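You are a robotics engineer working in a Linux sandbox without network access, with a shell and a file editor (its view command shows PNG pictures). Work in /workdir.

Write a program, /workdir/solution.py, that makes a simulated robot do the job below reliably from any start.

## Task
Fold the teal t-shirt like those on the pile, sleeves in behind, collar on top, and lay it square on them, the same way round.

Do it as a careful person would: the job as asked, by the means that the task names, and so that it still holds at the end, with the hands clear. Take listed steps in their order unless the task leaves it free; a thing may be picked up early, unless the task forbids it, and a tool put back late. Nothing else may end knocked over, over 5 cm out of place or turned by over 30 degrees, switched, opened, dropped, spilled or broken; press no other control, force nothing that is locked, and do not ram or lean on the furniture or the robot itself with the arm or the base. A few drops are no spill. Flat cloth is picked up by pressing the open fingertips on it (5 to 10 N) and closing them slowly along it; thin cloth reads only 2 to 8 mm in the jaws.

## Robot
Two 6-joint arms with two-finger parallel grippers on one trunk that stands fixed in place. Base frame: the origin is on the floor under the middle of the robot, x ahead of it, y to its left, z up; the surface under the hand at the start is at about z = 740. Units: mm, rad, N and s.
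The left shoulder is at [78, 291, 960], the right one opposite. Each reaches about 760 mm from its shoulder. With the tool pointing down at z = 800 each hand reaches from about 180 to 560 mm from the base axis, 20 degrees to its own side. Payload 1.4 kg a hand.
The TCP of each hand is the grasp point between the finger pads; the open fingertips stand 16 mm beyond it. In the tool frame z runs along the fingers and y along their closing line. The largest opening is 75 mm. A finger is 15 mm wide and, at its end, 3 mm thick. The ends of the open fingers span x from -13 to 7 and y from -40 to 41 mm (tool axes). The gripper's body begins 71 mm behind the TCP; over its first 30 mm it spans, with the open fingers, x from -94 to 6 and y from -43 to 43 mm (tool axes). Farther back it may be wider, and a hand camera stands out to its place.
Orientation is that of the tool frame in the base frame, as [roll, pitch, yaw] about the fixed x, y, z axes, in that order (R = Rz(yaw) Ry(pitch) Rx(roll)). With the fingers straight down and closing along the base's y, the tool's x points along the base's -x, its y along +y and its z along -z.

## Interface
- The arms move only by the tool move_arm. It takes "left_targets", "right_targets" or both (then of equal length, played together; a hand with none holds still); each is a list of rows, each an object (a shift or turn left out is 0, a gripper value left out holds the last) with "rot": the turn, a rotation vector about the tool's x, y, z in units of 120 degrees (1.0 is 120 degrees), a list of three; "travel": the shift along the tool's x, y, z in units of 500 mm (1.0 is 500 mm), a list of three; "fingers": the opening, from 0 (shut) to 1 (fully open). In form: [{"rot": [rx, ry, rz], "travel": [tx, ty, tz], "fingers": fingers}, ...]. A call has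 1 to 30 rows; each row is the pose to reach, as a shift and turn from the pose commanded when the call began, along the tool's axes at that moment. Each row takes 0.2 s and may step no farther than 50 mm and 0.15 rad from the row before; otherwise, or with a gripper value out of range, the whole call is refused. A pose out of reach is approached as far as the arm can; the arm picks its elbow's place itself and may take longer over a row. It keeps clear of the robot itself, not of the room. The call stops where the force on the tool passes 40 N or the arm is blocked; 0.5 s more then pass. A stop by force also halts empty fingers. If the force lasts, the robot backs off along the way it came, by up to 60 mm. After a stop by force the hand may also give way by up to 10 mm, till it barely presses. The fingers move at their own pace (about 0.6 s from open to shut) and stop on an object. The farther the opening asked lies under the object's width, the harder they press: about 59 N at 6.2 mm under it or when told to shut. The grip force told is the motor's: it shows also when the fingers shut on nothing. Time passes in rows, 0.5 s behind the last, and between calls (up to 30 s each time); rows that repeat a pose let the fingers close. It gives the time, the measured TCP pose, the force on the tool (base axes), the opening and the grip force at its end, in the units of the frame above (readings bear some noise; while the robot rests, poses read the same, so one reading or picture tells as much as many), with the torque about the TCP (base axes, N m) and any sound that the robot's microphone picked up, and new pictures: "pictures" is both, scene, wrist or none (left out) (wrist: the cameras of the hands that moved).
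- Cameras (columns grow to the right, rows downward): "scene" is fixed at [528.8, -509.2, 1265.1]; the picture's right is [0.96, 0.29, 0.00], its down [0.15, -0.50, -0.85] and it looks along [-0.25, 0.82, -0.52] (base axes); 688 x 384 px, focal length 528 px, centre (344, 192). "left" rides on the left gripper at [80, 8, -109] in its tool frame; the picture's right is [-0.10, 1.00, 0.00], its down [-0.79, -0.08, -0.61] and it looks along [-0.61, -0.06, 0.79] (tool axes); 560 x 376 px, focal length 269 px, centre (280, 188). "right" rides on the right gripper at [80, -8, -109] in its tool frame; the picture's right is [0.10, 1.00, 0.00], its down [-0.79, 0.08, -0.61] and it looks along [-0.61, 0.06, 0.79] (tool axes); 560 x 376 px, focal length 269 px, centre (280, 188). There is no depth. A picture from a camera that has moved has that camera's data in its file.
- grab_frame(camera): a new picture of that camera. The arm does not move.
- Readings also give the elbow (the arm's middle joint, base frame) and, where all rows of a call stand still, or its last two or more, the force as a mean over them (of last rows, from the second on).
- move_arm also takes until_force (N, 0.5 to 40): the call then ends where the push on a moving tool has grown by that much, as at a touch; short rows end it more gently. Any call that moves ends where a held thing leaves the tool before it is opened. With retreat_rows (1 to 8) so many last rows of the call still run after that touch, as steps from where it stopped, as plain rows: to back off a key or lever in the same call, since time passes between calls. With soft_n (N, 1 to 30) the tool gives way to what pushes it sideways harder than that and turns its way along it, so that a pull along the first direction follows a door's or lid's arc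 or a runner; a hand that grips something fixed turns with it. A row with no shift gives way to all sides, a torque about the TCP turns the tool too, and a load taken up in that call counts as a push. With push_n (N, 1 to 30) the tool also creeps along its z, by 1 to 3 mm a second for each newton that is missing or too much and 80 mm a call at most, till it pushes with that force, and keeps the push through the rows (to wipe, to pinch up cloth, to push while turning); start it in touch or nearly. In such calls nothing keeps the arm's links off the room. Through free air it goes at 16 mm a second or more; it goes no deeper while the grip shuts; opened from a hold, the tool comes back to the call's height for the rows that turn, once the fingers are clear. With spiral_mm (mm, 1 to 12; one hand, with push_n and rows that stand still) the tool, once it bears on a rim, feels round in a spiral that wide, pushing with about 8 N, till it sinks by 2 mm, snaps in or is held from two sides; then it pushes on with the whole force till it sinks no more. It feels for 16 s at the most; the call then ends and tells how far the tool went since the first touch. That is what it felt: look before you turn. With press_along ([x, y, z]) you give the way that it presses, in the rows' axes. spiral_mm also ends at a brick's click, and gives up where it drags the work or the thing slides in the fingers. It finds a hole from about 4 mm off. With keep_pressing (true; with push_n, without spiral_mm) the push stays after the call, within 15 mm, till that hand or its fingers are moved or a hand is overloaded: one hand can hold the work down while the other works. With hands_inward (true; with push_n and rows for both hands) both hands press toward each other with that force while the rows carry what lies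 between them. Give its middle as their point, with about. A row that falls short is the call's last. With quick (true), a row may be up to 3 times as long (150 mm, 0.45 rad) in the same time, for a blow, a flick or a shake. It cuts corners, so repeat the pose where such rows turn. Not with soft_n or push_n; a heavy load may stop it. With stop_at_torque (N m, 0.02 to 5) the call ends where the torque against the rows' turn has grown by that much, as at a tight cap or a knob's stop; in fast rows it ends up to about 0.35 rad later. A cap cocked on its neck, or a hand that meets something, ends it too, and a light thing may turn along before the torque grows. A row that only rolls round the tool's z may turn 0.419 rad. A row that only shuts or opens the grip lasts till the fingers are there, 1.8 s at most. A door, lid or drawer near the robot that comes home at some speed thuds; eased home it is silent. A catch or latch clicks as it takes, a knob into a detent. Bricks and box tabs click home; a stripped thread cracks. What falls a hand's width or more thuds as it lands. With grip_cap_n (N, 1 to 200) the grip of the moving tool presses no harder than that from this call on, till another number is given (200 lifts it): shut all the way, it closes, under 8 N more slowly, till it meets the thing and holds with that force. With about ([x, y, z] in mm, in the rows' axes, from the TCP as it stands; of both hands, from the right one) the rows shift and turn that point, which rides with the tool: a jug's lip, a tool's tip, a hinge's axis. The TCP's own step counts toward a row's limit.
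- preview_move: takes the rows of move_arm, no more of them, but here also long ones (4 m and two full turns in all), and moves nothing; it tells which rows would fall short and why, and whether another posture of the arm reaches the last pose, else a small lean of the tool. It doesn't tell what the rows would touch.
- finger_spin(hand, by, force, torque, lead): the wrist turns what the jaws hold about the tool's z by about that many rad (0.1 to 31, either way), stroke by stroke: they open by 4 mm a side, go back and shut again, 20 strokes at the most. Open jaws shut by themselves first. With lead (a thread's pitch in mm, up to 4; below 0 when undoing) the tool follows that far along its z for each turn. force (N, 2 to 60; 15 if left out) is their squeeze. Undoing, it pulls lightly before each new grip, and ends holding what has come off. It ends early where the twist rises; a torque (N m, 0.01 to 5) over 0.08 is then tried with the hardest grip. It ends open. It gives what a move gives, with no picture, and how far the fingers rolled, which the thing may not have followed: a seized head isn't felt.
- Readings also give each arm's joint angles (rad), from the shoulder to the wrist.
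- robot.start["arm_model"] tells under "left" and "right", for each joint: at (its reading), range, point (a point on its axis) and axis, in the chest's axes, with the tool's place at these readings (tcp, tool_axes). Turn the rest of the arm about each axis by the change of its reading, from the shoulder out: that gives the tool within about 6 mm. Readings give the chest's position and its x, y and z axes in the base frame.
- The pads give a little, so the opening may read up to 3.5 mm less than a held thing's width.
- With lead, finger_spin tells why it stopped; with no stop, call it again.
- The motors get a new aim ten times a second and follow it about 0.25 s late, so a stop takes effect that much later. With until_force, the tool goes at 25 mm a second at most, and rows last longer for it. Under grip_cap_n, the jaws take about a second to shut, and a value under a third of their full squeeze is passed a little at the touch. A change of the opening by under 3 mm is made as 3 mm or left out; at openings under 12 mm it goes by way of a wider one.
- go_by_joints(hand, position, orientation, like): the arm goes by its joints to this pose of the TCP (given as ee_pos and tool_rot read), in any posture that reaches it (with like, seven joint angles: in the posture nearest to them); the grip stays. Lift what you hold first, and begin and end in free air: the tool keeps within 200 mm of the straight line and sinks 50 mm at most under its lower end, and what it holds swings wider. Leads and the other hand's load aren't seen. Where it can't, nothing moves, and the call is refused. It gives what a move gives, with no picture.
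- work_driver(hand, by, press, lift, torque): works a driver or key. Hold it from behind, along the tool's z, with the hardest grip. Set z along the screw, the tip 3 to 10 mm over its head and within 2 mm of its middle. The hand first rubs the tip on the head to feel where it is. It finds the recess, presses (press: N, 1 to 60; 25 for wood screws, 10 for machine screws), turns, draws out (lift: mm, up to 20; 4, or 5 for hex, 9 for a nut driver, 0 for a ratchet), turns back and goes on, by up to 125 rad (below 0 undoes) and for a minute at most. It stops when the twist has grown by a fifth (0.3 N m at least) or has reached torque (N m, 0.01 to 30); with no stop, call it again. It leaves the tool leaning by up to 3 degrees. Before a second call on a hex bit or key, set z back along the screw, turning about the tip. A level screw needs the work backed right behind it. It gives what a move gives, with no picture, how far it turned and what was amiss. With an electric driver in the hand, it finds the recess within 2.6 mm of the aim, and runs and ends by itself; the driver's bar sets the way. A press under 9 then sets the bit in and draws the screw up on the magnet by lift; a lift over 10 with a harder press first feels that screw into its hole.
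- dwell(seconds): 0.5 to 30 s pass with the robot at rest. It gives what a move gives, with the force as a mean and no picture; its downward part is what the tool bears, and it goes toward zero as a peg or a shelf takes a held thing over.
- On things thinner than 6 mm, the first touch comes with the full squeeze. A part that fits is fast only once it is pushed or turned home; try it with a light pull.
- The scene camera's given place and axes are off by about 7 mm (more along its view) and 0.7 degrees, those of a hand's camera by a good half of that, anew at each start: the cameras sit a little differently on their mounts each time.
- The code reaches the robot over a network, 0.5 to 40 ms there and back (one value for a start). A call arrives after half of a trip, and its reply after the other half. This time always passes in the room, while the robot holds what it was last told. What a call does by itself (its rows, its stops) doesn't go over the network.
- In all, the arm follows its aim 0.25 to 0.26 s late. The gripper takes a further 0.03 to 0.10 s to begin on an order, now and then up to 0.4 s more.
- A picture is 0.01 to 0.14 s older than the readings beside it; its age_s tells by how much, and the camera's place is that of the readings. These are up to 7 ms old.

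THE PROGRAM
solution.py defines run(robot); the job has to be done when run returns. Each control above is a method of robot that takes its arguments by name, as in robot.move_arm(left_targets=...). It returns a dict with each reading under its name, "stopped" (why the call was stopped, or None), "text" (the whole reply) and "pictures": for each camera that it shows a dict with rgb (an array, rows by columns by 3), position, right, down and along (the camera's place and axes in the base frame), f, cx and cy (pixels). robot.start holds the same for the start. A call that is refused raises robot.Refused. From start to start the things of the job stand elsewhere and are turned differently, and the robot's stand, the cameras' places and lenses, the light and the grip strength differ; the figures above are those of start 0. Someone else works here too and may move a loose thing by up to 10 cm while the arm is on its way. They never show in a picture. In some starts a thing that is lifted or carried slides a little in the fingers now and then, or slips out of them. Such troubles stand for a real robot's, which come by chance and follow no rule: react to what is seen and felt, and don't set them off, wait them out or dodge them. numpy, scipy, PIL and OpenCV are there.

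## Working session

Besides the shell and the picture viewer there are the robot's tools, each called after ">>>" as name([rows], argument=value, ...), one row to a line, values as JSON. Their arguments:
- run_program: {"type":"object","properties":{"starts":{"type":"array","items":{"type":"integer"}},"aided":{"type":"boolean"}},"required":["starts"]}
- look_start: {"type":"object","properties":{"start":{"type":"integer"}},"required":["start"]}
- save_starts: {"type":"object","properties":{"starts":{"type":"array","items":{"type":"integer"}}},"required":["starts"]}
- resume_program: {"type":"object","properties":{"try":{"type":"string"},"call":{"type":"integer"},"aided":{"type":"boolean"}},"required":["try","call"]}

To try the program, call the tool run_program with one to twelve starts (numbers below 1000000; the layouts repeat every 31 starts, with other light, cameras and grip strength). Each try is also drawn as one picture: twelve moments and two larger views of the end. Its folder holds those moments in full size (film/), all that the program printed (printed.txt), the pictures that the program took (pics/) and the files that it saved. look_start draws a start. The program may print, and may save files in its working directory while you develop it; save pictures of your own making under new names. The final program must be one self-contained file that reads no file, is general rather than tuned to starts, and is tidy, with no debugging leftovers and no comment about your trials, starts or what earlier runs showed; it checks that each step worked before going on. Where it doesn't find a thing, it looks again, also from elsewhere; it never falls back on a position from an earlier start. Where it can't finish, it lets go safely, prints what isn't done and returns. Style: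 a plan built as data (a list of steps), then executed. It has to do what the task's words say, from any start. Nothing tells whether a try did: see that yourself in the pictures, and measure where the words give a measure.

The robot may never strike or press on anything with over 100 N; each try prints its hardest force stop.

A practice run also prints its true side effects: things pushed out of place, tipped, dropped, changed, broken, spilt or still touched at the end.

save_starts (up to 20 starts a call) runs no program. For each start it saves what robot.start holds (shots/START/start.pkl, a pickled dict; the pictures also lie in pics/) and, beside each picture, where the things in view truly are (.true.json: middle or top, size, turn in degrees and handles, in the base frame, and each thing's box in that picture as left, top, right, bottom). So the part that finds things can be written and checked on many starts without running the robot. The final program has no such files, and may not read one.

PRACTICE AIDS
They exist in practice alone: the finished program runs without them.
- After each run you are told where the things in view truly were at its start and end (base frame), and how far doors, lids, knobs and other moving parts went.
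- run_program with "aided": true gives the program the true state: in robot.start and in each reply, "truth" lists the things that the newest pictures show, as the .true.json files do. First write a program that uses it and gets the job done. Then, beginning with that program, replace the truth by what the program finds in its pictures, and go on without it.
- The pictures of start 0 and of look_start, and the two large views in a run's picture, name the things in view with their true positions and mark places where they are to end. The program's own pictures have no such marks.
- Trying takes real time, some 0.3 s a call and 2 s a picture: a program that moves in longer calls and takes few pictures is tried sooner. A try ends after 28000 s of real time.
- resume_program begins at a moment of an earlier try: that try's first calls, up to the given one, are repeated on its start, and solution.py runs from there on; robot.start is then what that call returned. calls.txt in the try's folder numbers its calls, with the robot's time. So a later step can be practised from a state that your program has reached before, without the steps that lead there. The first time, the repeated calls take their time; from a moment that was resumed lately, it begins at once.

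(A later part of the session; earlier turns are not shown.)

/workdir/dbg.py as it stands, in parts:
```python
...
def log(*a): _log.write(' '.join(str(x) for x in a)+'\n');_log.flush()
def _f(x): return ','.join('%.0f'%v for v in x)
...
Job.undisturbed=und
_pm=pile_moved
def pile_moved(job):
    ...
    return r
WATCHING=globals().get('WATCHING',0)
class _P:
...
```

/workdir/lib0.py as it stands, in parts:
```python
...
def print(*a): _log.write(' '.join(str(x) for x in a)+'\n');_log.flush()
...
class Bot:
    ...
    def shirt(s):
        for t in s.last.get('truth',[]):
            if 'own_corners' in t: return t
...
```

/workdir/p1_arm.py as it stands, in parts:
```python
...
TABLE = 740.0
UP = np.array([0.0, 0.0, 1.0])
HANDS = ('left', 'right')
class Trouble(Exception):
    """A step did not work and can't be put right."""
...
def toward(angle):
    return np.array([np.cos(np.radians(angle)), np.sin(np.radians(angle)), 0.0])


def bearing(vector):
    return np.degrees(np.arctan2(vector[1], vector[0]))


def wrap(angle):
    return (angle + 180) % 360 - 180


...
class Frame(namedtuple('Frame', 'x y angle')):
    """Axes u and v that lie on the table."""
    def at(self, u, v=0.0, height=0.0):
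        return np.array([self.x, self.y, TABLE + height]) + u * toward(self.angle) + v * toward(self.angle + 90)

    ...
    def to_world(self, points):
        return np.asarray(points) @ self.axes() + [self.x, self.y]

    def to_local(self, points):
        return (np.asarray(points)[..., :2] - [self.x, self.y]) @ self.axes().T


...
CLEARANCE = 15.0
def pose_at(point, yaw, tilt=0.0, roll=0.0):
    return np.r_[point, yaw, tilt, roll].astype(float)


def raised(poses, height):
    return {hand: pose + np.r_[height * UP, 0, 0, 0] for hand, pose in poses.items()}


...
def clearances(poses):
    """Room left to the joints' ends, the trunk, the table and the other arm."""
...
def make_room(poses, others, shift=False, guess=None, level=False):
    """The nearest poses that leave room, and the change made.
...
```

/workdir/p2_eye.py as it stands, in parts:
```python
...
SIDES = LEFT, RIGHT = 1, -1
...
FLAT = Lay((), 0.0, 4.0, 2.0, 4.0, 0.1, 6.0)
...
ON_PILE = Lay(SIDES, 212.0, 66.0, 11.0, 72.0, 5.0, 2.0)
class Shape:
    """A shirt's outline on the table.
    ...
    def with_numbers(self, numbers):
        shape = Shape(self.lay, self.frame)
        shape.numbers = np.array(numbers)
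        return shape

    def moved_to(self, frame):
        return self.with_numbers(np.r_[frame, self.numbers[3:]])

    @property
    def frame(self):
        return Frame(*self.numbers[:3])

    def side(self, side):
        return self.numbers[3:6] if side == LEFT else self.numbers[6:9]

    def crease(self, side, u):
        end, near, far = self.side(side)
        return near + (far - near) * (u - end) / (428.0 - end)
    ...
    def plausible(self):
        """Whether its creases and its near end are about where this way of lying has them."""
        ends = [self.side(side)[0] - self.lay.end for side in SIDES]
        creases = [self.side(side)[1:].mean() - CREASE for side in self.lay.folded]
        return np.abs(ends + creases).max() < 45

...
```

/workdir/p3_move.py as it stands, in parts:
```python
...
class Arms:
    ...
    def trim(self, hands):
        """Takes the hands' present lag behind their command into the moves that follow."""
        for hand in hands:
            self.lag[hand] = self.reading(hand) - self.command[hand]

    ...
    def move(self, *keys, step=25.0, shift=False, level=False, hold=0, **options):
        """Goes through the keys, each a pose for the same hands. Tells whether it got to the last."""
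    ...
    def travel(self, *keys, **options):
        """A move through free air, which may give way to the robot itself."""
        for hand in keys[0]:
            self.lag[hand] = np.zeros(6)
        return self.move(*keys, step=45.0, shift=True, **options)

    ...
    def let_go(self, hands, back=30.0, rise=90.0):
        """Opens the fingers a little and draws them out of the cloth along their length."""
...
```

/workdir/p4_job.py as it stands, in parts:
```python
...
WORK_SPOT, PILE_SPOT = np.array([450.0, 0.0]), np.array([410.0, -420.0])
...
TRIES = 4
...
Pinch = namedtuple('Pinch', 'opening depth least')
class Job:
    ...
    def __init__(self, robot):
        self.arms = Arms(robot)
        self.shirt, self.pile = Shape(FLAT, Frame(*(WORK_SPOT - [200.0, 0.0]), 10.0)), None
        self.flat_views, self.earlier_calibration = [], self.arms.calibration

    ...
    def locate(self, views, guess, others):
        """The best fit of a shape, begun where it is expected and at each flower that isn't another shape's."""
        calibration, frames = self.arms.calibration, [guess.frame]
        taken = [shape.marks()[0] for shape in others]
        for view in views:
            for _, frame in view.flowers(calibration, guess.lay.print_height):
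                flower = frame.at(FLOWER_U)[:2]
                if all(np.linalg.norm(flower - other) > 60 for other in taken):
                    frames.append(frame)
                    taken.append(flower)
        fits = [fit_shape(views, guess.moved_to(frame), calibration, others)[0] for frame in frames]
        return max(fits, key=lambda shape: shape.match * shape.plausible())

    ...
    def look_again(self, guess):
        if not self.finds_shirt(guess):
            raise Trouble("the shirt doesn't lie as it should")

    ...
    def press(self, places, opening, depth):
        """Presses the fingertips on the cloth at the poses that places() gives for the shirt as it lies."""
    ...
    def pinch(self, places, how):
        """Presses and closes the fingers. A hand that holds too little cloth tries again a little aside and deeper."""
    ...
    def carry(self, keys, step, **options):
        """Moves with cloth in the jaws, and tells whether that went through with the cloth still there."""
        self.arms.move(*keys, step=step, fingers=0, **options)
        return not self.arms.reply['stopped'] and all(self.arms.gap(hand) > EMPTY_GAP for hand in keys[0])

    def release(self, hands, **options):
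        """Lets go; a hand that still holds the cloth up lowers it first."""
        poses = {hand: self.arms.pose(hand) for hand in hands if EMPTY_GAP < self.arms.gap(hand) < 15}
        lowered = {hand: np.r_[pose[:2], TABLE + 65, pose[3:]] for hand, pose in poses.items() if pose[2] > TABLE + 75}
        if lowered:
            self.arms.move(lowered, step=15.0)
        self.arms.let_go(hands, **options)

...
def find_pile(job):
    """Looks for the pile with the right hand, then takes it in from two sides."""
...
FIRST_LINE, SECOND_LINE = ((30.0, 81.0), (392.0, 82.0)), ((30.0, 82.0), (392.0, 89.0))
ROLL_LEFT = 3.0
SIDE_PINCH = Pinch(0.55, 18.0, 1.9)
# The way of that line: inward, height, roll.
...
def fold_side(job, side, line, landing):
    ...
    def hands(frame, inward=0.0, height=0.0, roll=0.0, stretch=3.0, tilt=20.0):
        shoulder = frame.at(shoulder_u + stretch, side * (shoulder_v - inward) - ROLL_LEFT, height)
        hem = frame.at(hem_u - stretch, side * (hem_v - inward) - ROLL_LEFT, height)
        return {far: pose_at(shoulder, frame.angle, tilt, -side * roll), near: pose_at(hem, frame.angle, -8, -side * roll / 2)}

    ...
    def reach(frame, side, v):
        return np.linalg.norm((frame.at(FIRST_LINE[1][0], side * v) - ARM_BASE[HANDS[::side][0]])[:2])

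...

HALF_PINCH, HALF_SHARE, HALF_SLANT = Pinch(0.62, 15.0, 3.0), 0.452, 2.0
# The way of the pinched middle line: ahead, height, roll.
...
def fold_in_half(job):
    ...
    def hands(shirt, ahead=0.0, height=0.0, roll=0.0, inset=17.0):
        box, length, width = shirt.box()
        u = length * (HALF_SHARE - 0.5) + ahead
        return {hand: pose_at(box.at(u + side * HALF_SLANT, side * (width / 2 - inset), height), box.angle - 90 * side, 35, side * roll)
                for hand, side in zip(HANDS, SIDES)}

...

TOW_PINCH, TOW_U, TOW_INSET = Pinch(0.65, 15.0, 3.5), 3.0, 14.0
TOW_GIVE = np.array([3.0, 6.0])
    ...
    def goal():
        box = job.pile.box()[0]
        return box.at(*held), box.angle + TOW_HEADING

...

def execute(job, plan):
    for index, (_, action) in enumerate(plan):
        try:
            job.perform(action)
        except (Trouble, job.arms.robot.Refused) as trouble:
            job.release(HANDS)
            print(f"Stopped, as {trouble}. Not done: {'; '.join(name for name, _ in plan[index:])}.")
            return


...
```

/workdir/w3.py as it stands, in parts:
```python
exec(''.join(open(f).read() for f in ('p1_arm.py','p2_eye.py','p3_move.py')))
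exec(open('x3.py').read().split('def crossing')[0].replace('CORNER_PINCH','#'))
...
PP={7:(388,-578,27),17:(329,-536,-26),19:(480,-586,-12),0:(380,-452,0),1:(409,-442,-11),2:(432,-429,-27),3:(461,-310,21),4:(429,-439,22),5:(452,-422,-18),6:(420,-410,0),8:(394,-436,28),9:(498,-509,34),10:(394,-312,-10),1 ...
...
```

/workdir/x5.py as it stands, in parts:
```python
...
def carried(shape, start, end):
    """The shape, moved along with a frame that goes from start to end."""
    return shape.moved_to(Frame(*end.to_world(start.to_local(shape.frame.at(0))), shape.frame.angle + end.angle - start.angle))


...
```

View /workdir/pics/m.png

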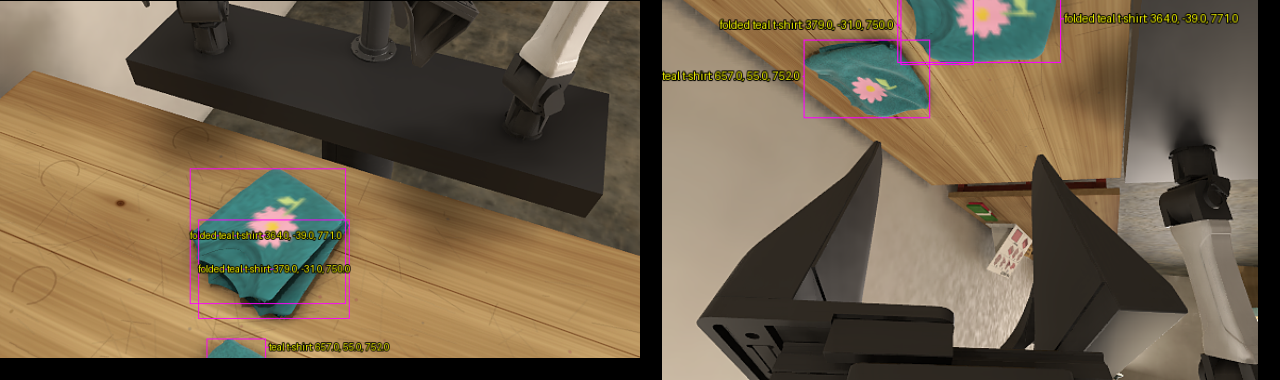

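```bash
cd /workdir
cp p4_job.py old_p4_055.txt
python3 - <<'E'
s=open('p4_job.py').read()
a=s.index("TOW_PINCH, TOW_U");b=s.index("def execute(job, plan)")
new='''PARKED = {'left': pose_at([380.0, 380.0, 980.0], -20, 15), 'right': pose_at([380.0, -480.0, 1000.0], -10, 15)}
STAGING, LINE_UP = Frame(648.0, 0.0, 0.0), 260.0
SLIDE_U, SLIDE_YAW, SLIDE_DEPTH, SLIDE_LAG = -35.0, -25.0, 5.0, 14.0


def park(job, hands=HANDS):
    job.arms.travel({hand: PARKED[hand] for hand in hands}, fingers=1)


def slide_ahead(job):
    """Slides the folded shirt forward, which leaves room for the pile between it and the robot."""
    def hand(box, ahead=0.0, height=0.0):
        return {'left': pose_at(box.at(SLIDE_U + ahead, 0.0, height), box.angle + SLIDE_YAW, 15)}

    for _ in range(TRIES):
        if miss(job.shirt.box()[0], STAGING, (20, 35, 9)) < 1:
            return
        park(job, ['right'])
        job.press(lambda shirt: hand(shirt.box()[0]), 1.0, SLIDE_DEPTH)
        start = job.shirt.box()[0]
        job.arms.move(hand(STAGING, SLIDE_LAG * np.sign(STAGING.x - start.x), -SLIDE_DEPTH), step=12.0, level=True, hold=1)
        job.arms.let_go(['left'], 50.0, 70.0)
        job.look_again(job.shirt.carried(start, STAGING))
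    raise Trouble("the folded shirt doesn't follow the hand")


def push(job, stroke, poses):
    """Makes a stroke with the hand's poses given for it. Tells whether the fingers got down beside the pile."""
    arms, (hand,) = job.arms, poses[0]
    park(job, [other for other in HANDS if other != hand])
    arms.travel(raised(poses[0], 200), raised(poses[0], 110), fingers=1)
    arms.move(raised(poses[0], 45), poses[0], step=14.0, level=True)
    landed = arms.pose(hand)[2] < TABLE + 18
    if landed:
        arms.move(*poses[1:-1], step=14.0, level=True)
        pose = arms.pose(hand)
        arms.move({hand: pose + np.r_[poses[-1][hand][:3] - poses[-2][hand][:3] + 5 * UP, 0, 0, 0]}, level=True)
    arms.travel(raised({hand: arms.pose(hand)}, 170))
    return landed


def steer_pile(job, goal, tolerance):
    """Pushes the pile to a goal stroke by stroke, and looks after each where it has got to."""
    loaded = job.shirt.lay == ON_PILE
    for _ in range(2 * TRIES):
        start = job.pile.box()[0]
        if miss(start, goal, tolerance) < 1:
            return
        stroke, poses = next_stroke(start, goal, tolerance, None if loaded else job.shirt.box()[0])
        end = stroke.box() if push(job, stroke, poses) else start
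        park(job, ['left'])
        if loaded:
            before = job.shirt.box()[0]
            job.look_again(job.shirt.carried(start, end))
            job.pile = job.pile.carried(before, job.shirt.box()[0])
        else:
            job.pile = job.pile.carried(start, end)
            find_pile(job)
    if miss(job.pile.box()[0], goal, tolerance) > 2:
        raise Trouble("the pile doesn't follow the hand")


def fetch_pile(job):
    """Brings the pile into line with the folded shirt, where both hands reach it."""
    job.home, box = job.home or job.pile.box()[0], job.shirt.box()[0]
    steer_pile(job, Frame(*box.at(-LINE_UP)[:2], box.angle), (16, 12, 6))


EDGE_PINCH, EDGE_U, PILE_TOP, LIFT = Pinch(0.62, 15.0, 3.0), 8.0, 42.0, 135.0
LAND_U = 10.0


def lay_on_pile(job):
    """Lifts the folded edge by its corners and draws the shirt over the pile."""
    def hands(box, ahead=0.0, height=0.0, roll=0.0, inset=14.0):
        _, length, width = job.shirt.box()
        u = EDGE_U - length / 2 + ahead
        return {hand: pose_at(box.at(u, side * (width / 2 - inset), height), box.angle - 90 * side, 33, side * roll)
                for hand, side in zip(HANDS, SIDES)}

    job.pinch(lambda shirt: hands(shirt.box()[0], inset=17), EDGE_PINCH)
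    start, pile = job.shirt.box()[0], job.pile.box()[0]
    end = Frame(*pile.at(LAND_U)[:2], pile.angle)
    job.carry([hands(start, 0, 45, 5), hands(start, -8, LIFT, 15)], 20.0)
    job.carry([hands(end, 170, LIFT + 10, 20), hands(end, 90, LIFT + 15, 22)], 20.0)
    job.arms.trim(HANDS)
    job.carry([hands(end, 35, PILE_TOP + 65, 25), hands(end, 10, PILE_TOP + 35, 27), hands(end, 0, PILE_TOP + 14, 27)], 15.0, hold=1)
    job.release(HANDS)
    park(job, ['left'])
    return Shape(ON_PILE, job.pile.frame)


def put_pile_back(job):
    steer_pile(job, job.home, (24, 24, 12))


PLAN = [
    ('find the shirt', find_shirt),
    ('find the pile', find_pile),
    ('draw the shirt within reach', draw_near),
    ('fold the first side and sleeve behind', fold_first_side),
    ('fold the second side and sleeve behind', fold_second_side),
    ('fold the lower half behind', fold_in_half),
    ('slide the folded shirt ahead', slide_ahead),
    ('see where the pile is now', find_pile),
    ('bring the pile within reach of both hands', fetch_pile),
    ('lay the shirt on the pile', lay_on_pile),
    ('put the pile back in its place', put_pile_back),
    ('take the hands away', park),
]


'''
s=s[:a]+new+s[b:]
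s=s.replace("ROLL_LEFT = 3.0\n","").replace(" - ROLL_LEFT","").replace("HALF_PINCH, HALF_SHARE, HALF_SLANT = Pinch(0.62, 15.0, 3.0), 0.452, 2.0","HALF_PINCH, HALF_SHARE = Pinch(0.62, 15.0, 3.0), 0.452").replace("u + side * HALF_SLANT","u")
s=s.replace("self.shirt, self.pile = Shape(FLAT, Frame(*(WORK_SPOT - [200.0, 0.0]), 10.0)), None\n","self.shirt = Shape(FLAT, Frame(*(WORK_SPOT - [200.0, 0.0]), 10.0))\n        self.pile = self.home = None\n")
s=s.replace("""        return max(fits, key=lambda shape: shape.match * shape.plausible())""","""        return max(fits, key=lambda shape: (shape.match + 0.15 * (shape is fits[0])) * shape.plausible())""")
push='''

# ---------------------------------------------------------------- pushing the pile

# The pile slips along the fingers, so it only goes square to the face that is pushed, on a curve that
# depends on where the face is pushed. A face: that way, its distance from the middle, the tightest curve in degrees a mm.
Face = namedtuple('Face', 'way depth bend')
FROM_RIGHT, FROM_LEFT, FROM_FAR = FACES = Face(90, 98.0, 0.3), Face(-90, 91.0, 0.3), Face(180, 122.0, 0.12)
HALF_SIZE, SPREAD, STANDOFF = np.array([118.0, 95.0]), 105.0, 28.0
# Ways to hold the open fingers so that their tips lead: the hand, its heading to the way, its tilt, the tips' height.
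Pusher = namedtuple('Pusher', 'hand yaw tilt height')
PUSHERS = Pusher('right', 180, -8, 5.0), Pusher('left', 0, 35, 7.0), Pusher('right', 0, 35, 7.5)


class Stroke(namedtuple('Stroke', 'start face length swing')):
    """A push of the pile along a steady curve."""

    def box(self, share=1.0):
        swing = share * self.swing
        chord = share * self.length * np.sinc(swing / 360) * toward(self.start.angle + self.face.way + swing / 2)
        return Frame(*(self.start.at(0) + chord)[:2], self.start.angle + swing)

    def shares(self):
        return np.linspace(0, 1, int(self.length / 25) + 2)

    def effort(self):
        return min(self.length / 200, 0.3) + self.length / 3000 + 0.3 * (self.swing / self.face.bend / (self.length + 1)) ** 4

    def fingers(self, pusher, share, aside, off, lean):
        """The pushing hand's pose, leaning by no more than that where it has to; None where it doesn't reach."""
        box = self.box(share)
        face = box._replace(angle=box.angle + self.face.way)
        point = face.at(-self.face.depth - off, aside - SPREAD ** 2 * np.radians(self.swing) / self.length, pusher.height)
        for tilt in np.arange(pusher.tilt, max(pusher.tilt, lean) + 1, 3):
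            poses = {pusher.hand: pose_at(point, wrap(face.angle + pusher.yaw), tilt)}
            if clearances(poses).min() > CLEARANCE:
                return poses
        return None

    def doable(self, lean):
        """The longest part of the stroke that one hand can make, and its poses from standing off to standing off."""
        best = []
        for aside in (0, -18, 18):
            for pusher in PUSHERS:
                poses = [self.fingers(pusher, 0, aside, STANDOFF, lean)]
                for share in self.shares():
                    pose = poses[-1] and self.fingers(pusher, share, aside, 0, lean)
                    leaving = pose and self.fingers(pusher, share, aside, STANDOFF, lean)
                    if not leaving:
                        break
                    poses.append(pose)
                    if len(poses) >= len(best) + 4 * abs(np.sign(aside)) * bool(best):
                        best, part = poses + [leaving], share
        return (self._replace(length=part * self.length, swing=part * self.swing), best) if len(best) > 3 else None


def miss(box, goal, tolerance):
    """How far a frame is from a goal, in units of the tolerance along it, across it and in heading."""
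    return np.linalg.norm(np.r_[goal.to_local(box.at(0)), box.angle - goal.angle] / tolerance)


def room_between(one, other):
    """The gap between two folded shirts with these middles, below zero where they overlap."""
    gaps = []
    for box, neighbour in ((one, other), (other, one)):
        corners = box.to_local(neighbour.to_world(HALF_SIZE * [(1, 1), (1, -1), (-1, -1), (-1, 1)]))
        gaps += list(np.maximum(corners.min(0), -corners.max(0)) - HALF_SIZE)
    return max(gaps)


def closing_stroke(start, goal, tolerance):
    """The one sideways stroke that ends nearest to a goal."""
    chord = start.to_local(goal.at(0))
    face = FROM_RIGHT if chord[1] > 0 else FROM_LEFT
    distance, course = np.linalg.norm(chord) + 1e-3, wrap(bearing(chord) - face.way)
    weights = np.array([np.radians(distance / 2) / tolerance[0], 1 / tolerance[2]]) ** 2
    swing = np.clip(np.average([2 * course, goal.angle - start.angle], weights=weights), -face.bend * distance, face.bend * distance)
    return Stroke(start, face, distance * np.cos(np.radians(course - swing / 2)) / np.sinc(swing / 360), swing)


def next_stroke(start, goal, tolerance, obstacle):
    """The first of the one or two strokes that bring the pile nearest to a goal, and the hand's poses for it."""
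    def cost(strokes):
        return miss(strokes[-1].box(), goal, tolerance) + sum(stroke.effort() for stroke in strokes)

    def clear(strokes):
        boxes = (stroke.box(share) for stroke in strokes for share in stroke.shares()[1:])
        return obstacle is None or all(room_between(box, obstacle) > 8 for box in boxes)

    ways = [[closing_stroke(start, goal, tolerance)]]
    for face in FACES:
        for length in range(30, 400, 20):
            for bend in np.linspace(-face.bend, face.bend, 21):
                first = Stroke(start, face, length, bend * length)
                ways.append([first, closing_stroke(first.box(), goal, tolerance)])
    for strokes in filter(clear, sorted(ways, key=cost)[:400]):
        found = strokes[0].doable(0 if obstacle is None else 28)
        if found:
            return found
    raise Trouble("the pile is out of the hands' reach")
'''
open('p4_push.py','w').write(push)
open('p5_job.py','w').write(s)
e=open('p2_eye.py').read()
e=e.replace('''    @property
    def frame(self):''','''    def carried(self, start, end):
        """The shape, moved along with a frame that goes from start to end."""
        return self.moved_to(Frame(*end.to_world(start.to_local(self.frame.at(0))), self.frame.angle + end.angle - start.angle))

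    @property
    def frame(self):''')
open('p2_eye.py','w').write(e)
d=open('dbg.py').read()
a=d.index("_pm=pile_moved");b=d.index("WATCHING=globals")
d=d[:a]+'''_push=push
def push(job,stroke,poses):
    log('  PUSH',np.array(stroke.start),'way %d L %.0f swing %.0f'%(stroke.face.way,stroke.length,stroke.swing),'->',np.array(stroke.box()),list(poses[0]),list(poses[0].values())[0],'| truth',*[_f(_T[k]['centre'][:2]+[_T[k]['yaw']+90]) for k in('top','low') if k in _T])
    return _push(job,stroke,poses)
'''+d[b:]
open('dbg.py','w').write(d)
E
rm p4_job.py; cat ld.py cv.py | head -30
cat > w6.py <<'E'
exec(''.join(open(f).read() for f in ('p1_arm.py','p2_eye.py','p3_move.py','p4_push.py')))
import time,sys
np.set_printoptions(linewidth=200,suppress=True,precision=0)
exec([l for l in open('w3.py') if l.startswith('PP=')][0])
def steer(start,goal,tol,obs,rng):
    o=''
    for k in range(8):
        if miss(start,goal,tol)<1: return start,o+' OK'
        try: s,p=next_stroke(start,goal,tol,obs)
        except Trouble: return start,o+' TROUBLE'
        (h,),q=p[0],list(p[0].values())[0]
        o+=' %s%s%d/%d%s'%({90:'R',-90:'L',180:'F'}[s.face.way],'l' if h=='left' else 'f' if q[4]==35 else '',s.length,s.swing,'t%d'%q[4] if -8<q[4]<35 else '')
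        start=Frame(*(np.array(s.box())+rng.normal(0,1,3)*[4,4,1.7]))
    return start,o+' MANY %.1f'%miss(start,goal,tol)
def one(n):
    rng=np.random.default_rng(n);home=Frame(*PP[n%31]) if n<31 else Frame(*(PP[n%31]+rng.uniform(-1,1,3)*[50,50,5]))
    b=Frame(*(np.array([648,0,0])+rng.normal(0,1,3)*[6,6,2.5]));t=time.time()
    s,o=steer(home,Frame(*b.at(-260)[:2],b.angle),(16,12,6),b,rng);e,o2=steer(s,home,(24,24,12),None,rng)
    return '%2d %-18s%-48s|%-48s %s %.0fs'%(n,np.array(home),o,o2,np.array(e)-home,time.time()-t)
from multiprocessing import Pool
for l in Pool(8).map(one,range(*map(int,sys.argv[1:]))): print(l)
E
nproc; OMP_NUM_THREADS=1 python3 w6.py 31
```

```text
import glob,os,sys,pickle as pk,re
exec(''.join(open(f).read() for f in sorted(glob.glob('/workdir/p[0-9]_*.py'))))
_s=open('/workdir/dbg.py').read();exec(_s[_s.index('class _P:'):_s.index('class pickle:')])
np.set_printoptions(linewidth=200,suppress=True,precision=1)
def loadp(f): return _P.unpack(pk.load(open(f,'rb')))
def num(f): return int(re.search(r'[A-Z](\d+)[_.]',f.split('/')[-1])[1])
def runs(g): return [d for x in g.split(',') for d in sorted(glob.glob('/workdir/runs/'+x+('*' if 'start' not in x else '')),key=lambda d:(d.split('/')[-1][:3],int(d.split('start')[-1])))]
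# close views of a step, rebuilt from pics/
from ld import *
import json
def mount(h):
    s=pk.load(open('/workdir/shots/0/start.pkl','rb'));p=s['pictures'][h];t,R=read_tool(s,h)
    return (np.array(p['position'])-t)@R,R.T@np.array([p[k] for k in('right','down','along')]).T
M={h:mount(h) for h in HANDS}
_idx={}
def view(d,tag,h):
    a=cv2.imread(f'{d}/{tag}_{h}.jpg')
    if (d,h) not in _idx: _idx[d,h]={f:cv2.resize(cv2.imread(f),(28,19),interpolation=cv2.INTER_AREA).astype(float) for f in glob.glob(f'{d}/pics/*_{h}.png')}
    b=cv2.resize(a,(28,19),interpolation=cv2.INTER_AREA);f=min(_idx[d,h],key=lambda f:abs(_idx[d,h][f]-b).mean())
    p=json.load(open(f[:-3]+'json'));p['rgb']=cv2.imread(f)[...,::-1]
    r={'pictures':{h:p}}
    if h!='scene':
        R=Rotation.from_matrix(np.array([p[k] for k in('right','down','along')]).T@M[h][1].T);r.update({h+'_ee_pos':p['position']-R.apply(M[h][0]),h+'_tool_rot':R.as_euler('xyz'),h+'_finger_gap':40})
    v=View(h,r);v.rgb=p['rgb'];v.reply=r;return v
if __name__=='__main__':
  for d in runs('047,048'):
    job=loadp(d+'/stateE.pkl')[-1];cal=job.arms.calibration;sh=job.shirt;box,L,W=sh.box();o=''
    ls=open(d+'/log.txt').read().split('STEP F')[1].split('\n')
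    i=[k for k,l in enumerate(ls) if '[F1]' in l][0]
    if 'g7' in ls[i]: continue
2
 0 [ 380 -452    0]   R30/-3 R416/4 OK                               | Ll30/-3 Ll268/3 L90/13 L70/-8 OK                [  1. -11.   2.] 7s
 1 [ 409 -442  -11]   F50/2t13 R30/-1 R400/9 OK                      | Ll130/11 L315/-21 OK                            [1. 0. 1.] 6s
 2 [ 432 -429  -27]   F150/0t16 L30/-7 R376/28 R19/3 OK              | Ll190/28 L256/-53 OK                            [-1. -4.  2.] 6s
 3 [ 461 -310   21]   R310/-18 OK                                    | Ll285/18 L25/2 OK                               [ 4. -2. -0.] 4s
 4 [ 429 -439   22]   R130/-19t-2 R299/2 OK                          | Ll50/-9 Ll30/0 L327/29 OK                       [-2. 14.  1.] 5s
 5 [ 452 -422  -18]   F150/-3t19 R370/20 OK                          | Ll190/28 L239/-45 OK                            [-3.  6. -0.] 4s
 6 [ 420 -410    0]   F50/0t10 R30/-3 R313/-4 R30/5 Rf30/-6 Rf28/0 OK| Ll310/18 L147/-10 OK                            [-8. -7.  1.] 9s
 7 [ 388 -578   27]   R250/-37t16 R319/10 R19/1 OK                   | Ll250/-15 L220/27 Lf116/15 OK                   [-8. -5. -3.] 6s
 8 [ 394 -436   28]   R250/-37 Rf211/6 OK                            | Ll170/-10 L265/35 Lf27/4 OK                     [9. 3. 2.] 5s
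 9 [ 498 -509   34]   Lf30/-3 Lf30/3 Lf30/2 Lf30/-1 Lf30/0 Lf30/0 Lf30/2 Lf30/-2 MANY 61.7| Lf15/0 Lf15/3 TROUBLE                           [ 165. -209.   10.] 28s
10 [ 394 -312  -10]   F50/-1t1 R286/9 Rf20/0 OK                      | Ll210/12 L110/-16 OK                            [-6. -4. -2.] 6s
11 [ 281 -466  -17]   R170/-5 R308/26 OK                             | Ll190/-22 R30/3 L320/-1 OK                      [ 2.  3. -1.] 7s
12 [ 447 -378   20]   L30/-2 R30/1t4 R380/-15 OK                     | Ll30/-4 Rf30/1 Ll30/-1 Ll286/15 L70/5 OK        [-3. -2. -0.] 9s
13 [ 325 -325   10]   L230/-34 R529/25 OK                            | Rf270/-48 Rl30/-2 Rl30/-3 Rl30/0 Rl30/-6 Rl30/-5 Rl30/0 Rl30/-4 MANY 32.3 [381. 656. -81.] 13s
14 [ 373 -301    7]   R90/-13 R50/-7 R30/0 Rf30/0 Rf94/9 OK          | Ll90/-8 L219/16t-5 OK                           [-1. -1.  1.] 8s
15 [ 451 -367  -16]   F110/2t16 R30/0 R296/14 OK                     | Ll190/28 L183/-44 OK                            [6. 2. 3.] 6s
16 [ 392 -545   -6]   F30/-1t19 L30/0 R30/3t4 R528/10 OK             | Ll30/2 Ll244/-6 L30/5 L242/-10 OK               [ 2. -1.  1.] 10s
17 [ 329 -536  -26]   F70/0t7 R517/23 Rf28/1 OK                      | Ll50/10 L456/-33t-2 L30/0 L30/-4 OK             [ 1. -9. -0.] 8s
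18 [ 457 -308  -30]   F150/-1t13 Rf30/0 R30/0 L30/1 R189/22 OK       | R123/29 Ll110/13 Ll187/-39 R30/4 Ll24/-5 R30/3 Ll22/-4 R30/4 MANY 9.4 [ 33. 209.  39.] 16s
19 [ 480 -586  -12]   Lf170/25 Lf30/2 Lf30/0 Lf15/0 Lf15/0 Lf15/3 TROUBLE| TROUBLE                                         [  37. -278.   31.] 34s
20 [ 429 -432   30]   R250/-37t1 R30/4 R154/8 OK                     | Ll150/-13 R30/0 L264/36 Lf48/8 OK               [ 1. -7.  1.] 8s
21 [ 373 -413  -11]   F30/2t1 R30/3 R340/1 R30/2 L70/-8t13 Rf108/0 OK| Ll230/6 L215/-15 OK                             [ 0.  4. -0.] 9s
22 [ 498 -373  -26]   F250/-11t25 L30/-3 L30/-2 L30/-7 L30/-5 L30/0 L30/-5 L30/-5 MANY 36.3| L16/-5 TROUBLE                                  [-402.   12.  -47.] 22s
23 [ 379 -361  -23]   F50/3t1 R352/23 OK                             | Ll130/7 L242/-32 OK                             [ 0.  6. -2.] 5s
24 [ 439 -493    4]   F30/1t19 R463/-7t-2 R30/1 Rf24/-5 OK           | Ll30/6 Ll249/-1 L30/3 L189/-5 OK                [ 4.  6. -2.] 9s
25 [ 419 -483   22]   R190/-22t4 R30/-5 R30/-1 L30/3 R254/-1 Rf18/0 OK| Ll110/-9 L358/28 Lf30/5 OK                      [-3. -9. -0.] 9s
26 [ 497 -367  -19]   F170/0t25 R270/24 R30/-3 L19/-1t10 OK          | R163/34 Ll107/6 Ll90/0 Ll148/-25 R30/2 L30/0t-2 R30/1 Ll23/-3 MANY 9.3 [ 22. 210.  35.] 12s
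27 [ 419 -449   -4]   F30/0t13 R437/6 OK                             | Ll50/9 L30/2t-5 L367/-14 OK                     [-10.  -0.   1.] 6s
28 [ 454 -630   22]   Lf30/-7 Lf30/0 Lf30/0 Lf30/0 Lf30/-1 Lf30/0 Lf30/1 Lf15/0 MANY 70.9| Lf15/2 TROUBLE                                  [  70. -220.    0.] 14s
29 [ 482 -442  -10]   F150/-3t28 R417/13 OK                          | Ll230/27 L30/0 L30/-1 L170/-30 OK               [ 1. -8.  4.] 7s
30 [ 379 -407  -12]   F30/1t4 R30/-3 R30/0 R308/7 R30/2 Rf30/-3 Ll17/-3 OK| Ll150/9 L268/-16 OK                             [ 1. -2. -1.] 7s
```

```bash
cd /workdir; cat > w7.py <<'E'
exec(''.join(open(f).read() for f in ('p1_arm.py','p2_eye.py','p3_move.py','p4_push.py')))
exec([l for l in open('w3.py') if l.startswith('PP=')][0])
def need(p,yaw,roll=0,cl=15):
    for t in range(-8,60,2):
        if clearances({'right':pose_at(p,yaw,t,roll)}).min()>cl: return t
    return 99
for n in (9,19,28,7,16,29,24,22,26):
    b=Frame(*PP[n]);print(n,PP[n],*['| u%d: %s'%(u,[need(b.at(u,-98-off,5),b.angle-90,0,cl) for off,cl in((28,15),(20,15),(20,6),(0,6))]) for u in(-70,-35,0)],'far',[need(b.at(122+o,0,5),b.angle,0,c) for o,c in((28,15),(20,6))])
E
python3 w7.py
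```

```text
9 (498, -509, 34) | u-70: [22, 20, 18, 14] | u-35: [26, 24, 22, 18] | u0: [30, 28, 26, 20] far [28, 24]
19 (480, -586, -12) | u-70: [8, 6, 2, -2] | u-35: [18, 16, 12, 8] | u0: [30, 28, 24, 20] far [42, 36]
28 (454, -630, 22) | u-70: [30, 28, 26, 22] | u-35: [32, 32, 28, 24] | u0: [36, 34, 32, 28] far [38, 34]
7 (388, -578, 27) | u-70: [12, 12, 10, 4] | u-35: [14, 12, 10, 6] | u0: [16, 16, 12, 8] far [6, 0]
16 (392, -545, -6) | u-70: [-8, -8, -8, -8] | u-35: [-6, -8, -8, -8] | u0: [0, -2, -4, -8] far [16, 12]
29 (482, -442, -10) | u-70: [-8, -8, -8, -8] | u-35: [-8, -8, -8, -8] | u0: [-8, -8, -8, -8] far [26, 22]
24 (439, -493, 4) | u-70: [-8, -8, -8, -8] | u-35: [-2, -4, -8, -8] | u0: [4, 2, 0, -4] far [20, 16]
22 (498, -373, -26) | u-70: [-8, -8, -8, -8] | u-35: [-8, -8, -8, -8] | u0: [-8, -8, -8, -8] far [26, 22]
26 (497, -367, -19) | u-70: [-8, -8, -8, -8] | u-35: [-8, -8, -8, -8] | u0: [-8, -8, -8, -8] far [26, 22]
```

```bash
cd /workdir; python3 - <<'E'
s=open('p4_push.py').read()
a=s.index("    def effort(self)");b=s.index("def miss(")
s=s[:a]+'''    def effort(self):
        return 0.3 + self.length / 1000 + 0.5 * (self.swing / self.face.bend / (self.length + 1)) ** 4

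    def fingers(self, pusher, share, off, aside, lean):
        """The pushing hand's pose, tilted up to that lean where it has to be; None where it doesn't reach."""
        box = self.box(share)
        face = box._replace(angle=box.angle + self.face.way)
        point = face.at(-self.face.depth - off, aside - SPREAD ** 2 * np.radians(self.swing) / self.length, pusher.height)
        for tilt in np.arange(pusher.tilt, max(pusher.tilt, lean) + 1, 4):
            poses = {pusher.hand: pose_at(point, wrap(face.angle + pusher.yaw), tilt)}
            if clearances(poses).min() > CLEARANCE:
                return poses
        return None

    def doable(self, lean):
        """The longest part of the stroke that one hand can make, and its poses from standing off to standing off."""
        for aside in (0, -18, 18):
            parts = []
            for pusher in PUSHERS:
                poses = [self.fingers(pusher, 0, STANDOFF, aside, lean)]
                for share in self.shares() if poses[0] else ():
                    pushing, leaving = (self.fingers(pusher, share, off, aside, lean) for off in (0, STANDOFF))
                    if not (pushing and leaving):
                        break
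                    poses.append(pushing)
                    if share == 1 or share * self.length > 70:
                        parts.append((self._replace(length=share * self.length, swing=share * self.swing), poses + [leaving]))
            if parts:
                return max(parts, key=lambda part: part[0].length)
        return None


'''+s[b:]
a=s.index("def next_stroke")
s=s[:a]+'''def next_stroke(start, goal, tolerance, obstacle, lean):
    """The first stroke of the easiest way to a goal that keeps clear of the obstacle, and the hand's poses for it."""
    def cost(strokes):
        return 2 * max(miss(strokes[-1].box(), goal, tolerance), 0.35) + sum(stroke.effort() for stroke in strokes)

    def clear(strokes):
        boxes = (stroke.box(share) for stroke in strokes for share in stroke.shares()[1:])
        return obstacle is None or all(room_between(box, obstacle) > 8 for box in boxes)

    ways = []
    for pull in [[]] + [[Stroke(start, FROM_FAR, length, swing)] for length in (40, 80, 120) for swing in (0, length * FROM_FAR.bend)]:
        box = pull[0].box() if pull else start
        curves = [Stroke(box, face, length, share * face.bend * length) for face in (FROM_RIGHT, FROM_LEFT)
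                  for length in range(80, 340, 40) for share in np.linspace(-1, 1, 15)]
        ways += [pull + [closing_stroke(box, goal, tolerance)]]
        ways += [pull + [curve, closing_stroke(curve.box(), goal, tolerance)] for curve in curves]
    for strokes in filter(clear, sorted(ways, key=cost)[:300]):
        if all(stroke.doable(lean) for stroke in strokes):
            return strokes[0].doable(lean)
    raise Trouble("the pile is out of the hands' reach")
'''
s=s.replace("105.0, 28.0","105.0, 25.0")
open('p4_push.py','w').write(s)
s=open('p5_job.py').read()
s=s.replace("next_stroke(start, goal, tolerance, None if loaded else job.shirt.box()[0])","next_stroke(start, goal, tolerance, *((None, 0) if loaded else (job.shirt.box()[0], 32)))")
open('p5_job.py','w').write(s)
s=open('w6.py').read().replace("tol,obs)\n","tol,obs,32 if obs else 0)\n").replace("Pool(8)","Pool(2)")
open('w6.py','w').write(s)
E
OMP_NUM_THREADS=1 python3 w6.py 31
```

```text
 0 [ 380 -452    0]   R80/-3 R366/4 OK                               | Ll298/-1 L146/1 OK                              [-8. -1. -2.] 1s
 1 [ 409 -442  -11]   R240/20 R201/-10 OK                            | Ll200/8 L247/-20 OK                             [-5. -1.  0.] 1s
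 2 [ 432 -429  -27]   R200/51 R160/-27 Rf72/0 OK                     | Ll160/27 L286/-51 OK                            [-5.  2.  2.] 2s
 3 [ 461 -310   21]   R297/-19 OK                                    | Ll271/18 L26/2 OK                               [ 4. -2.  0.] 1s
 4 [ 429 -439   22]   R320/-27t0 R112/9 OK                           | Ll200/0 L224/14 OK                              [ 8.  3. -6.] 2s
 5 [ 452 -422  -18]   F80/0t20 R200/25 R169/-9 R23/1 OK              | Ll200/25 L280/-36 R47/-3 OK                     [ 6. -1. -1.] 2s
 6 [ 420 -410    0]   R200/8 R173/-12 Rf68/-5 OK                     | Ll160/13 L293/0 OK                              [-1.  5.  7.] 2s
 7 [ 388 -578   27]   R320/-41t16 R277/15 OK                         | Ll280/-12 L197/24 Lf119/15 OK                   [ 3. -5. -1.] 2s
 8 [ 394 -436   28]   R320/-41 Rf144/9 OK                            | Ll160/-6 L273/31 Lf27/6 OK                      [12.  4.  2.] 2s
 9 [ 498 -509   34]   R320/-27t28 R182/-7 Rf44/-1 OK                 | Ll240/10 L214/13 Lf91/6 OK                      [ 7. 11. -3.] 2s
10 [ 394 -312  -10]   R160/20 Rf159/-12 OK                           | Ll160/6 L157/-11 OK                             [-9. -0.  1.] 1s
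11 [ 281 -466  -17]   R80/-6 R398/26 OK                              | Ll240/-20 L240/1 OK                             [ 2. -0.  0.] 1s
12 [ 447 -378   20]   R160/-13 R80/3 R140/-5 OK                      | Ll80/0 L303/18 OK                               [8. 4. 1.] 2s
13 [ 325 -325   10]   L160/-34 R459/24 OK                            | Ll96/-24 F40/0t-4 L229/35 OK                    [-4. -1. -2.] 2s
14 [ 373 -301    7]   R160/-13 Rf80/-10 Rf75/8 Rf160/20 Ll183/-17 OK | Ll120/-5 L188/11 OK                             [ 2. -1.  0.] 2s
15 [ 451 -367  -16]   F120/0t16 R325/14 OK                           | Ll160/34 L221/-48 OK                            [1. 1. 1.] 1s
16 [ 392 -545   -6]   R200/8t4 R330/1 OK                             | Ll292/-1 L80/3 L168/-6 OK                       [-4.  1.  2.] 2s
17 [ 329 -536  -26]   R320/27 R217/-3 Rf27/0 OK                      | Ll240/0 L309/-23 OK                             [-7.  6.  3.] 2s
18 [ 457 -308  -30]   L200/34 R478/-5t0 OK                           | L120/30t0 L240/-72 R52/4 OK                     [ 4.  3. -1.] 2s
19 [ 480 -586  -12]   R280/35t32 R318/-20 OK                         | Ll240/20 L356/-35 OK                            [ 1. -3.  4.] 1s
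20 [ 429 -432   30]   R320/-41t0 R113/15 OK                          | Ll160/-6 L242/28 Lf20/6 OK                      [-3.  3. -2.] 2s
21 [ 373 -413  -11]   R160/13 R236/-3 Rf51/-1 OK                     | Ll80/3 L359/-11t0 OK                            [1. 9. 5.] 2s
22 [ 498 -373  -26]   L133/34 R200/17t20 R288/-23 Rf22/-4 OK         | Ll160/48 L140/-36 L160/-27 R45/-6 OK            [-2. -3.  4.] 3s
23 [ 379 -361  -23]   R160/27 R204/0 OK                              | Ll80/6 L291/-28t0 OK                            [-5.  6.  1.] 1s
24 [ 439 -493    4]   R120/5t8 R367/-9 Rf29/-3 OK                    | Ll315/6 L191/-2 OK                              [-2. -4.  2.] 1s
25 [ 419 -483   22]   R320/-27t4 R80/-6 Rf98/5 OK                    | Ll120/-5 L347/23 Lf26/5 OK                      [ 9.  1. -1.] 2s
26 [ 497 -367  -19]   F120/0t28 L80/13 R370/6 OK                     | L160/41t-4 L140/-40 L66/-18 OK                  [-14.   1.  -1.] 2s
27 [ 419 -449   -4]   R240/10 R200/-3 OK                             | Ll120/5 L326/-4 OK                              [-14.  -1.   5.] 1s
28 [ 454 -630   22]   R160/-13t32 R455/-11t-4 Rf28/0 OK              | Ll80/0 L120/0 L292/11 Lf80/-3 Lf69/12 OK        [ 1.  7. -3.] 2s
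29 [ 482 -442  -10]   R240/41t4 R197/-28 Rf25/-3 OK                  | Ll240/30 L80/-10 L160/-27 R30/-1t-4 OK          [-2. 13.  0.] 2s
30 [ 379 -407  -12]   R120/10 R257/-4 Rf41/0 OK                      | Ll120/5 L304/-15 OK                             [1. 5. 4.] 1s
```

```bash
cd /workdir; sed -i 's|0.3 + self.length / 1000 + 0.5 \*|0.3 + self.length / 300 + 0.4 *|' p4_push.py; sed -i 's|STAGING, LINE_UP = Frame(648.0, 0.0, 0.0), 260.0|STAGING, LINE_UP = Frame(650.0, 0.0, 5.0), 262.0|' p5_job.py; sed -i 's|\[648,0,0\]|[650,0,5]|;s|at(-260)|at(-262)|' w6.py; OMP_NUM_THREADS=1 python3 w6.py 31 | cut -c1-150; cat > w8.py <<'E'
exec(''.join(open(f).read() for f in ('p1_arm.py','p2_eye.py','p3_move.py')))
np.set_printoptions(linewidth=200,suppress=True,precision=0)
for L in (Frame(389,-23,5),Frame(375,-30,9),Frame(400,-10,0)):
    o=[]
    for u,h,roll in((262-113,-15,0),(262-121,135,15),(-13,150,22),(-103,56,27)):
        P={hand:pose_at(L.at(u,s*78,h),L.angle-s*90,33,s*roll) for hand,s in zip(HANDS,SIDES)}
        o.append(make_room(P,{},level=roll==0)[1])
    print(L,*o)
S=Frame(650,0,5)
print(make_room({'left':pose_at(S.at(-21,0,-5),-20,15)},{},level=True))
E
python3 w8.py
```

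```text
 0 [ 380 -452    0]   R160/-6 R264/12 OK                             | Ll200/-8 L222/1 OK                              [-6. -1. -4.] 1s
 1 [ 409 -442  -11]   R200/17 R218/-1 OK                             | Ll200/0 L224/-15 OK                             [-7. -1.  1.] 1s
 2 [ 432 -429  -27]   F120/0t16 R357/27 OK                           | L120/25t0 L311/-50 OK                           [-7. -3.  5.] 1s
 3 [ 461 -310   21]   R274/-15 OK                                    | L273/17t0 OK                                    [-9. -1. -1.] 1s
 4 [ 429 -439   22]   R200/-25t0 R207/13 OK                          | Ll120/-10 L281/19 OK                            [ 7.  3. -6.] 1s
 5 [ 452 -422  -18]   R200/42 R203/-19 OK                            | L120/20t-4 L286/-41 OK                          [-6.  6.  2.] 1s
 6 [ 420 -410    0]   R160/6 R240/-9 Rf18/-1 OK                      | Ll200/8 L230/-1 OK                              [-1.  5.  6.] 1s
 7 [ 388 -578   27]   R240/-41t16 R331/20 OK                         | Ll240/-20 L217/26 Lf116/15 OK                   [ 4. -5. -1.] 1s
 8 [ 394 -436   28]   R240/-41 R198/15 OK                            | Ll200/-17 L211/36 Lf27/5 OK                     [9. 3. 2.] 2s
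 9 [ 498 -509   34]   R160/-20t28 R360/-9 OK                         | Ll160/0 L263/19 Lf104/6 OK                      [10.  2.  0.] 2s
10 [ 394 -312  -10]   R120/15 R176/-1 OK                             | Ll272/-9 L20/-3 OK                              [-11.   1.  -1.] 1s
11 [ 281 -466  -17]   R200/-8 R259/34 OK                             | Ll186/-24 L200/-8 L76/5 OK                      [10.  0. -2.] 2s
12 [ 447 -378   20]   R160/-13 R192/3 OK                             | Ll200/0 L151/8 OK                               [ 0.  2. -4.] 1s
13 [ 325 -325   10]   L200/-42 R481/37 OK                            | Ll72/-21 L80/-13t0 L142/37 OK                   [ 8. -4. -6.] 2s
14 [ 373 -301    7]   R160/-20 R80/3 R52/6 L10/2t8 L11/0t12 OK       | Ll120/-10 L166/12 OK                            [-0. -1.  1.] 2s
15 [ 451 -367  -16]   F80/0t16 R200/17 R107/4 OK                     | L120/20t0 L229/-39 OK                           [0. 2. 5.] 2s
16 [ 392 -545   -6]   R515/13t0 OK                                   | Ll248/-6 L272/-3 OK                             [-4.  1. -1.] 1s
17 [ 329 -536  -26]   R280/23 R259/4 OK                              | Ll160/0 L358/-27 OK                             [-10.   8.   2.] 1s
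18 [ 457 -308  -30]   F120/0t12 R209/35 OK                           | L120/20 L200/-60 R36/-3 OK                      [ 8.  1. -0.] 2s
19 [ 480 -586  -12]   R240/30t32 R334/-8 OK                          | Ll240/10 L333/-32 OK                            [ 1. -3.  3.] 2s
20 [ 429 -432   30]   R240/-41t0 R168/21 OK                          | Ll120/-20 L262/37 Lf20/6 OK                     [-6.  1. -0.] 2s
21 [ 373 -413  -11]   R120/10 R300/3 OK                              | Ll293/-5 L124/-6 OK                             [-10.  -6.   4.] 1s
22 [ 498 -373  -26]   F120/14t28 R160/20 R150/-2 OK                  | L160/41t0 L93/-28 R80/10t0 L144/-30 L120/-20t-4 R46/-7 OK [-7. -0. -2.] 3s
23 [ 379 -361  -23]   R280/35 R63/-5 OK                              | Ll120/0 L226/-25 OK                             [-6.  7.  1.] 2s
24 [ 439 -493    4]   R80/3t8 R408/-4 OK                             | Ll265/0 L216/0 OK                               [-0. -3.  4.] 1s
25 [ 419 -483   22]   R200/-25t4 R80/-3 R192/4 OK                    | Ll200/-8 L243/22 Lf26/5 OK                      [ 8.  1. -1.] 2s
26 [ 497 -367  -19]   F120/0t28 F40/0t0 R259/24 OK                   | L160/34 L138/-40 L43/-13 OK                     [-13.   1.   2.] 2s
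27 [ 419 -449   -4]   R421/12 OK                                     | Ll249/-6 L179/-3 OK                             [-8. -2. -1.] 1s
28 [ 454 -630   22]   R200/-17t32 R80/-3 R341/0 OK                   | Ll240/0 L120/0 Lf254/14 OK                      [12.  0. -1.] 2s
29 [ 482 -442  -10]   R160/34t8 R276/-17 OK                          | Ll200/17 L234/-29 OK                            [-13. -10.   4.] 1s
30 [ 379 -407  -12]   R120/10 R120/-5 R156/3 OK                      | Ll282/-6 L118/-6 OK                             [-3.  6.  4.] 1s
Frame(x=389, y=-23, angle=5) [0. 0. 0. 0. 0. 0.] [0. 0. 0. 0. 0. 0.] [0. 0. 0. 0. 0. 0.] [ 0. -1. -3.  0.  0.  0.]
Frame(x=375, y=-30, angle=9) [0. 0. 0. 0. 0. 0.] [0. 0. 0. 0. 0. 0.] [0. 0. 0. 0. 0. 0.] [ -7.   6. -10.  -0.   1.   2.]
Frame(x=400, y=-10, angle=0) [0. 0. 0. 0. 0. 0.] [0. 0. 0. 0. 0. 0.] [0. 0. 0. 0. 0. 0.] [0. 0. 0. 0. 0. 0.]
({'left': array([629.,  -2., 735., -20.,  38.,  -0.])}, array([-0., 23., -0.]))
```

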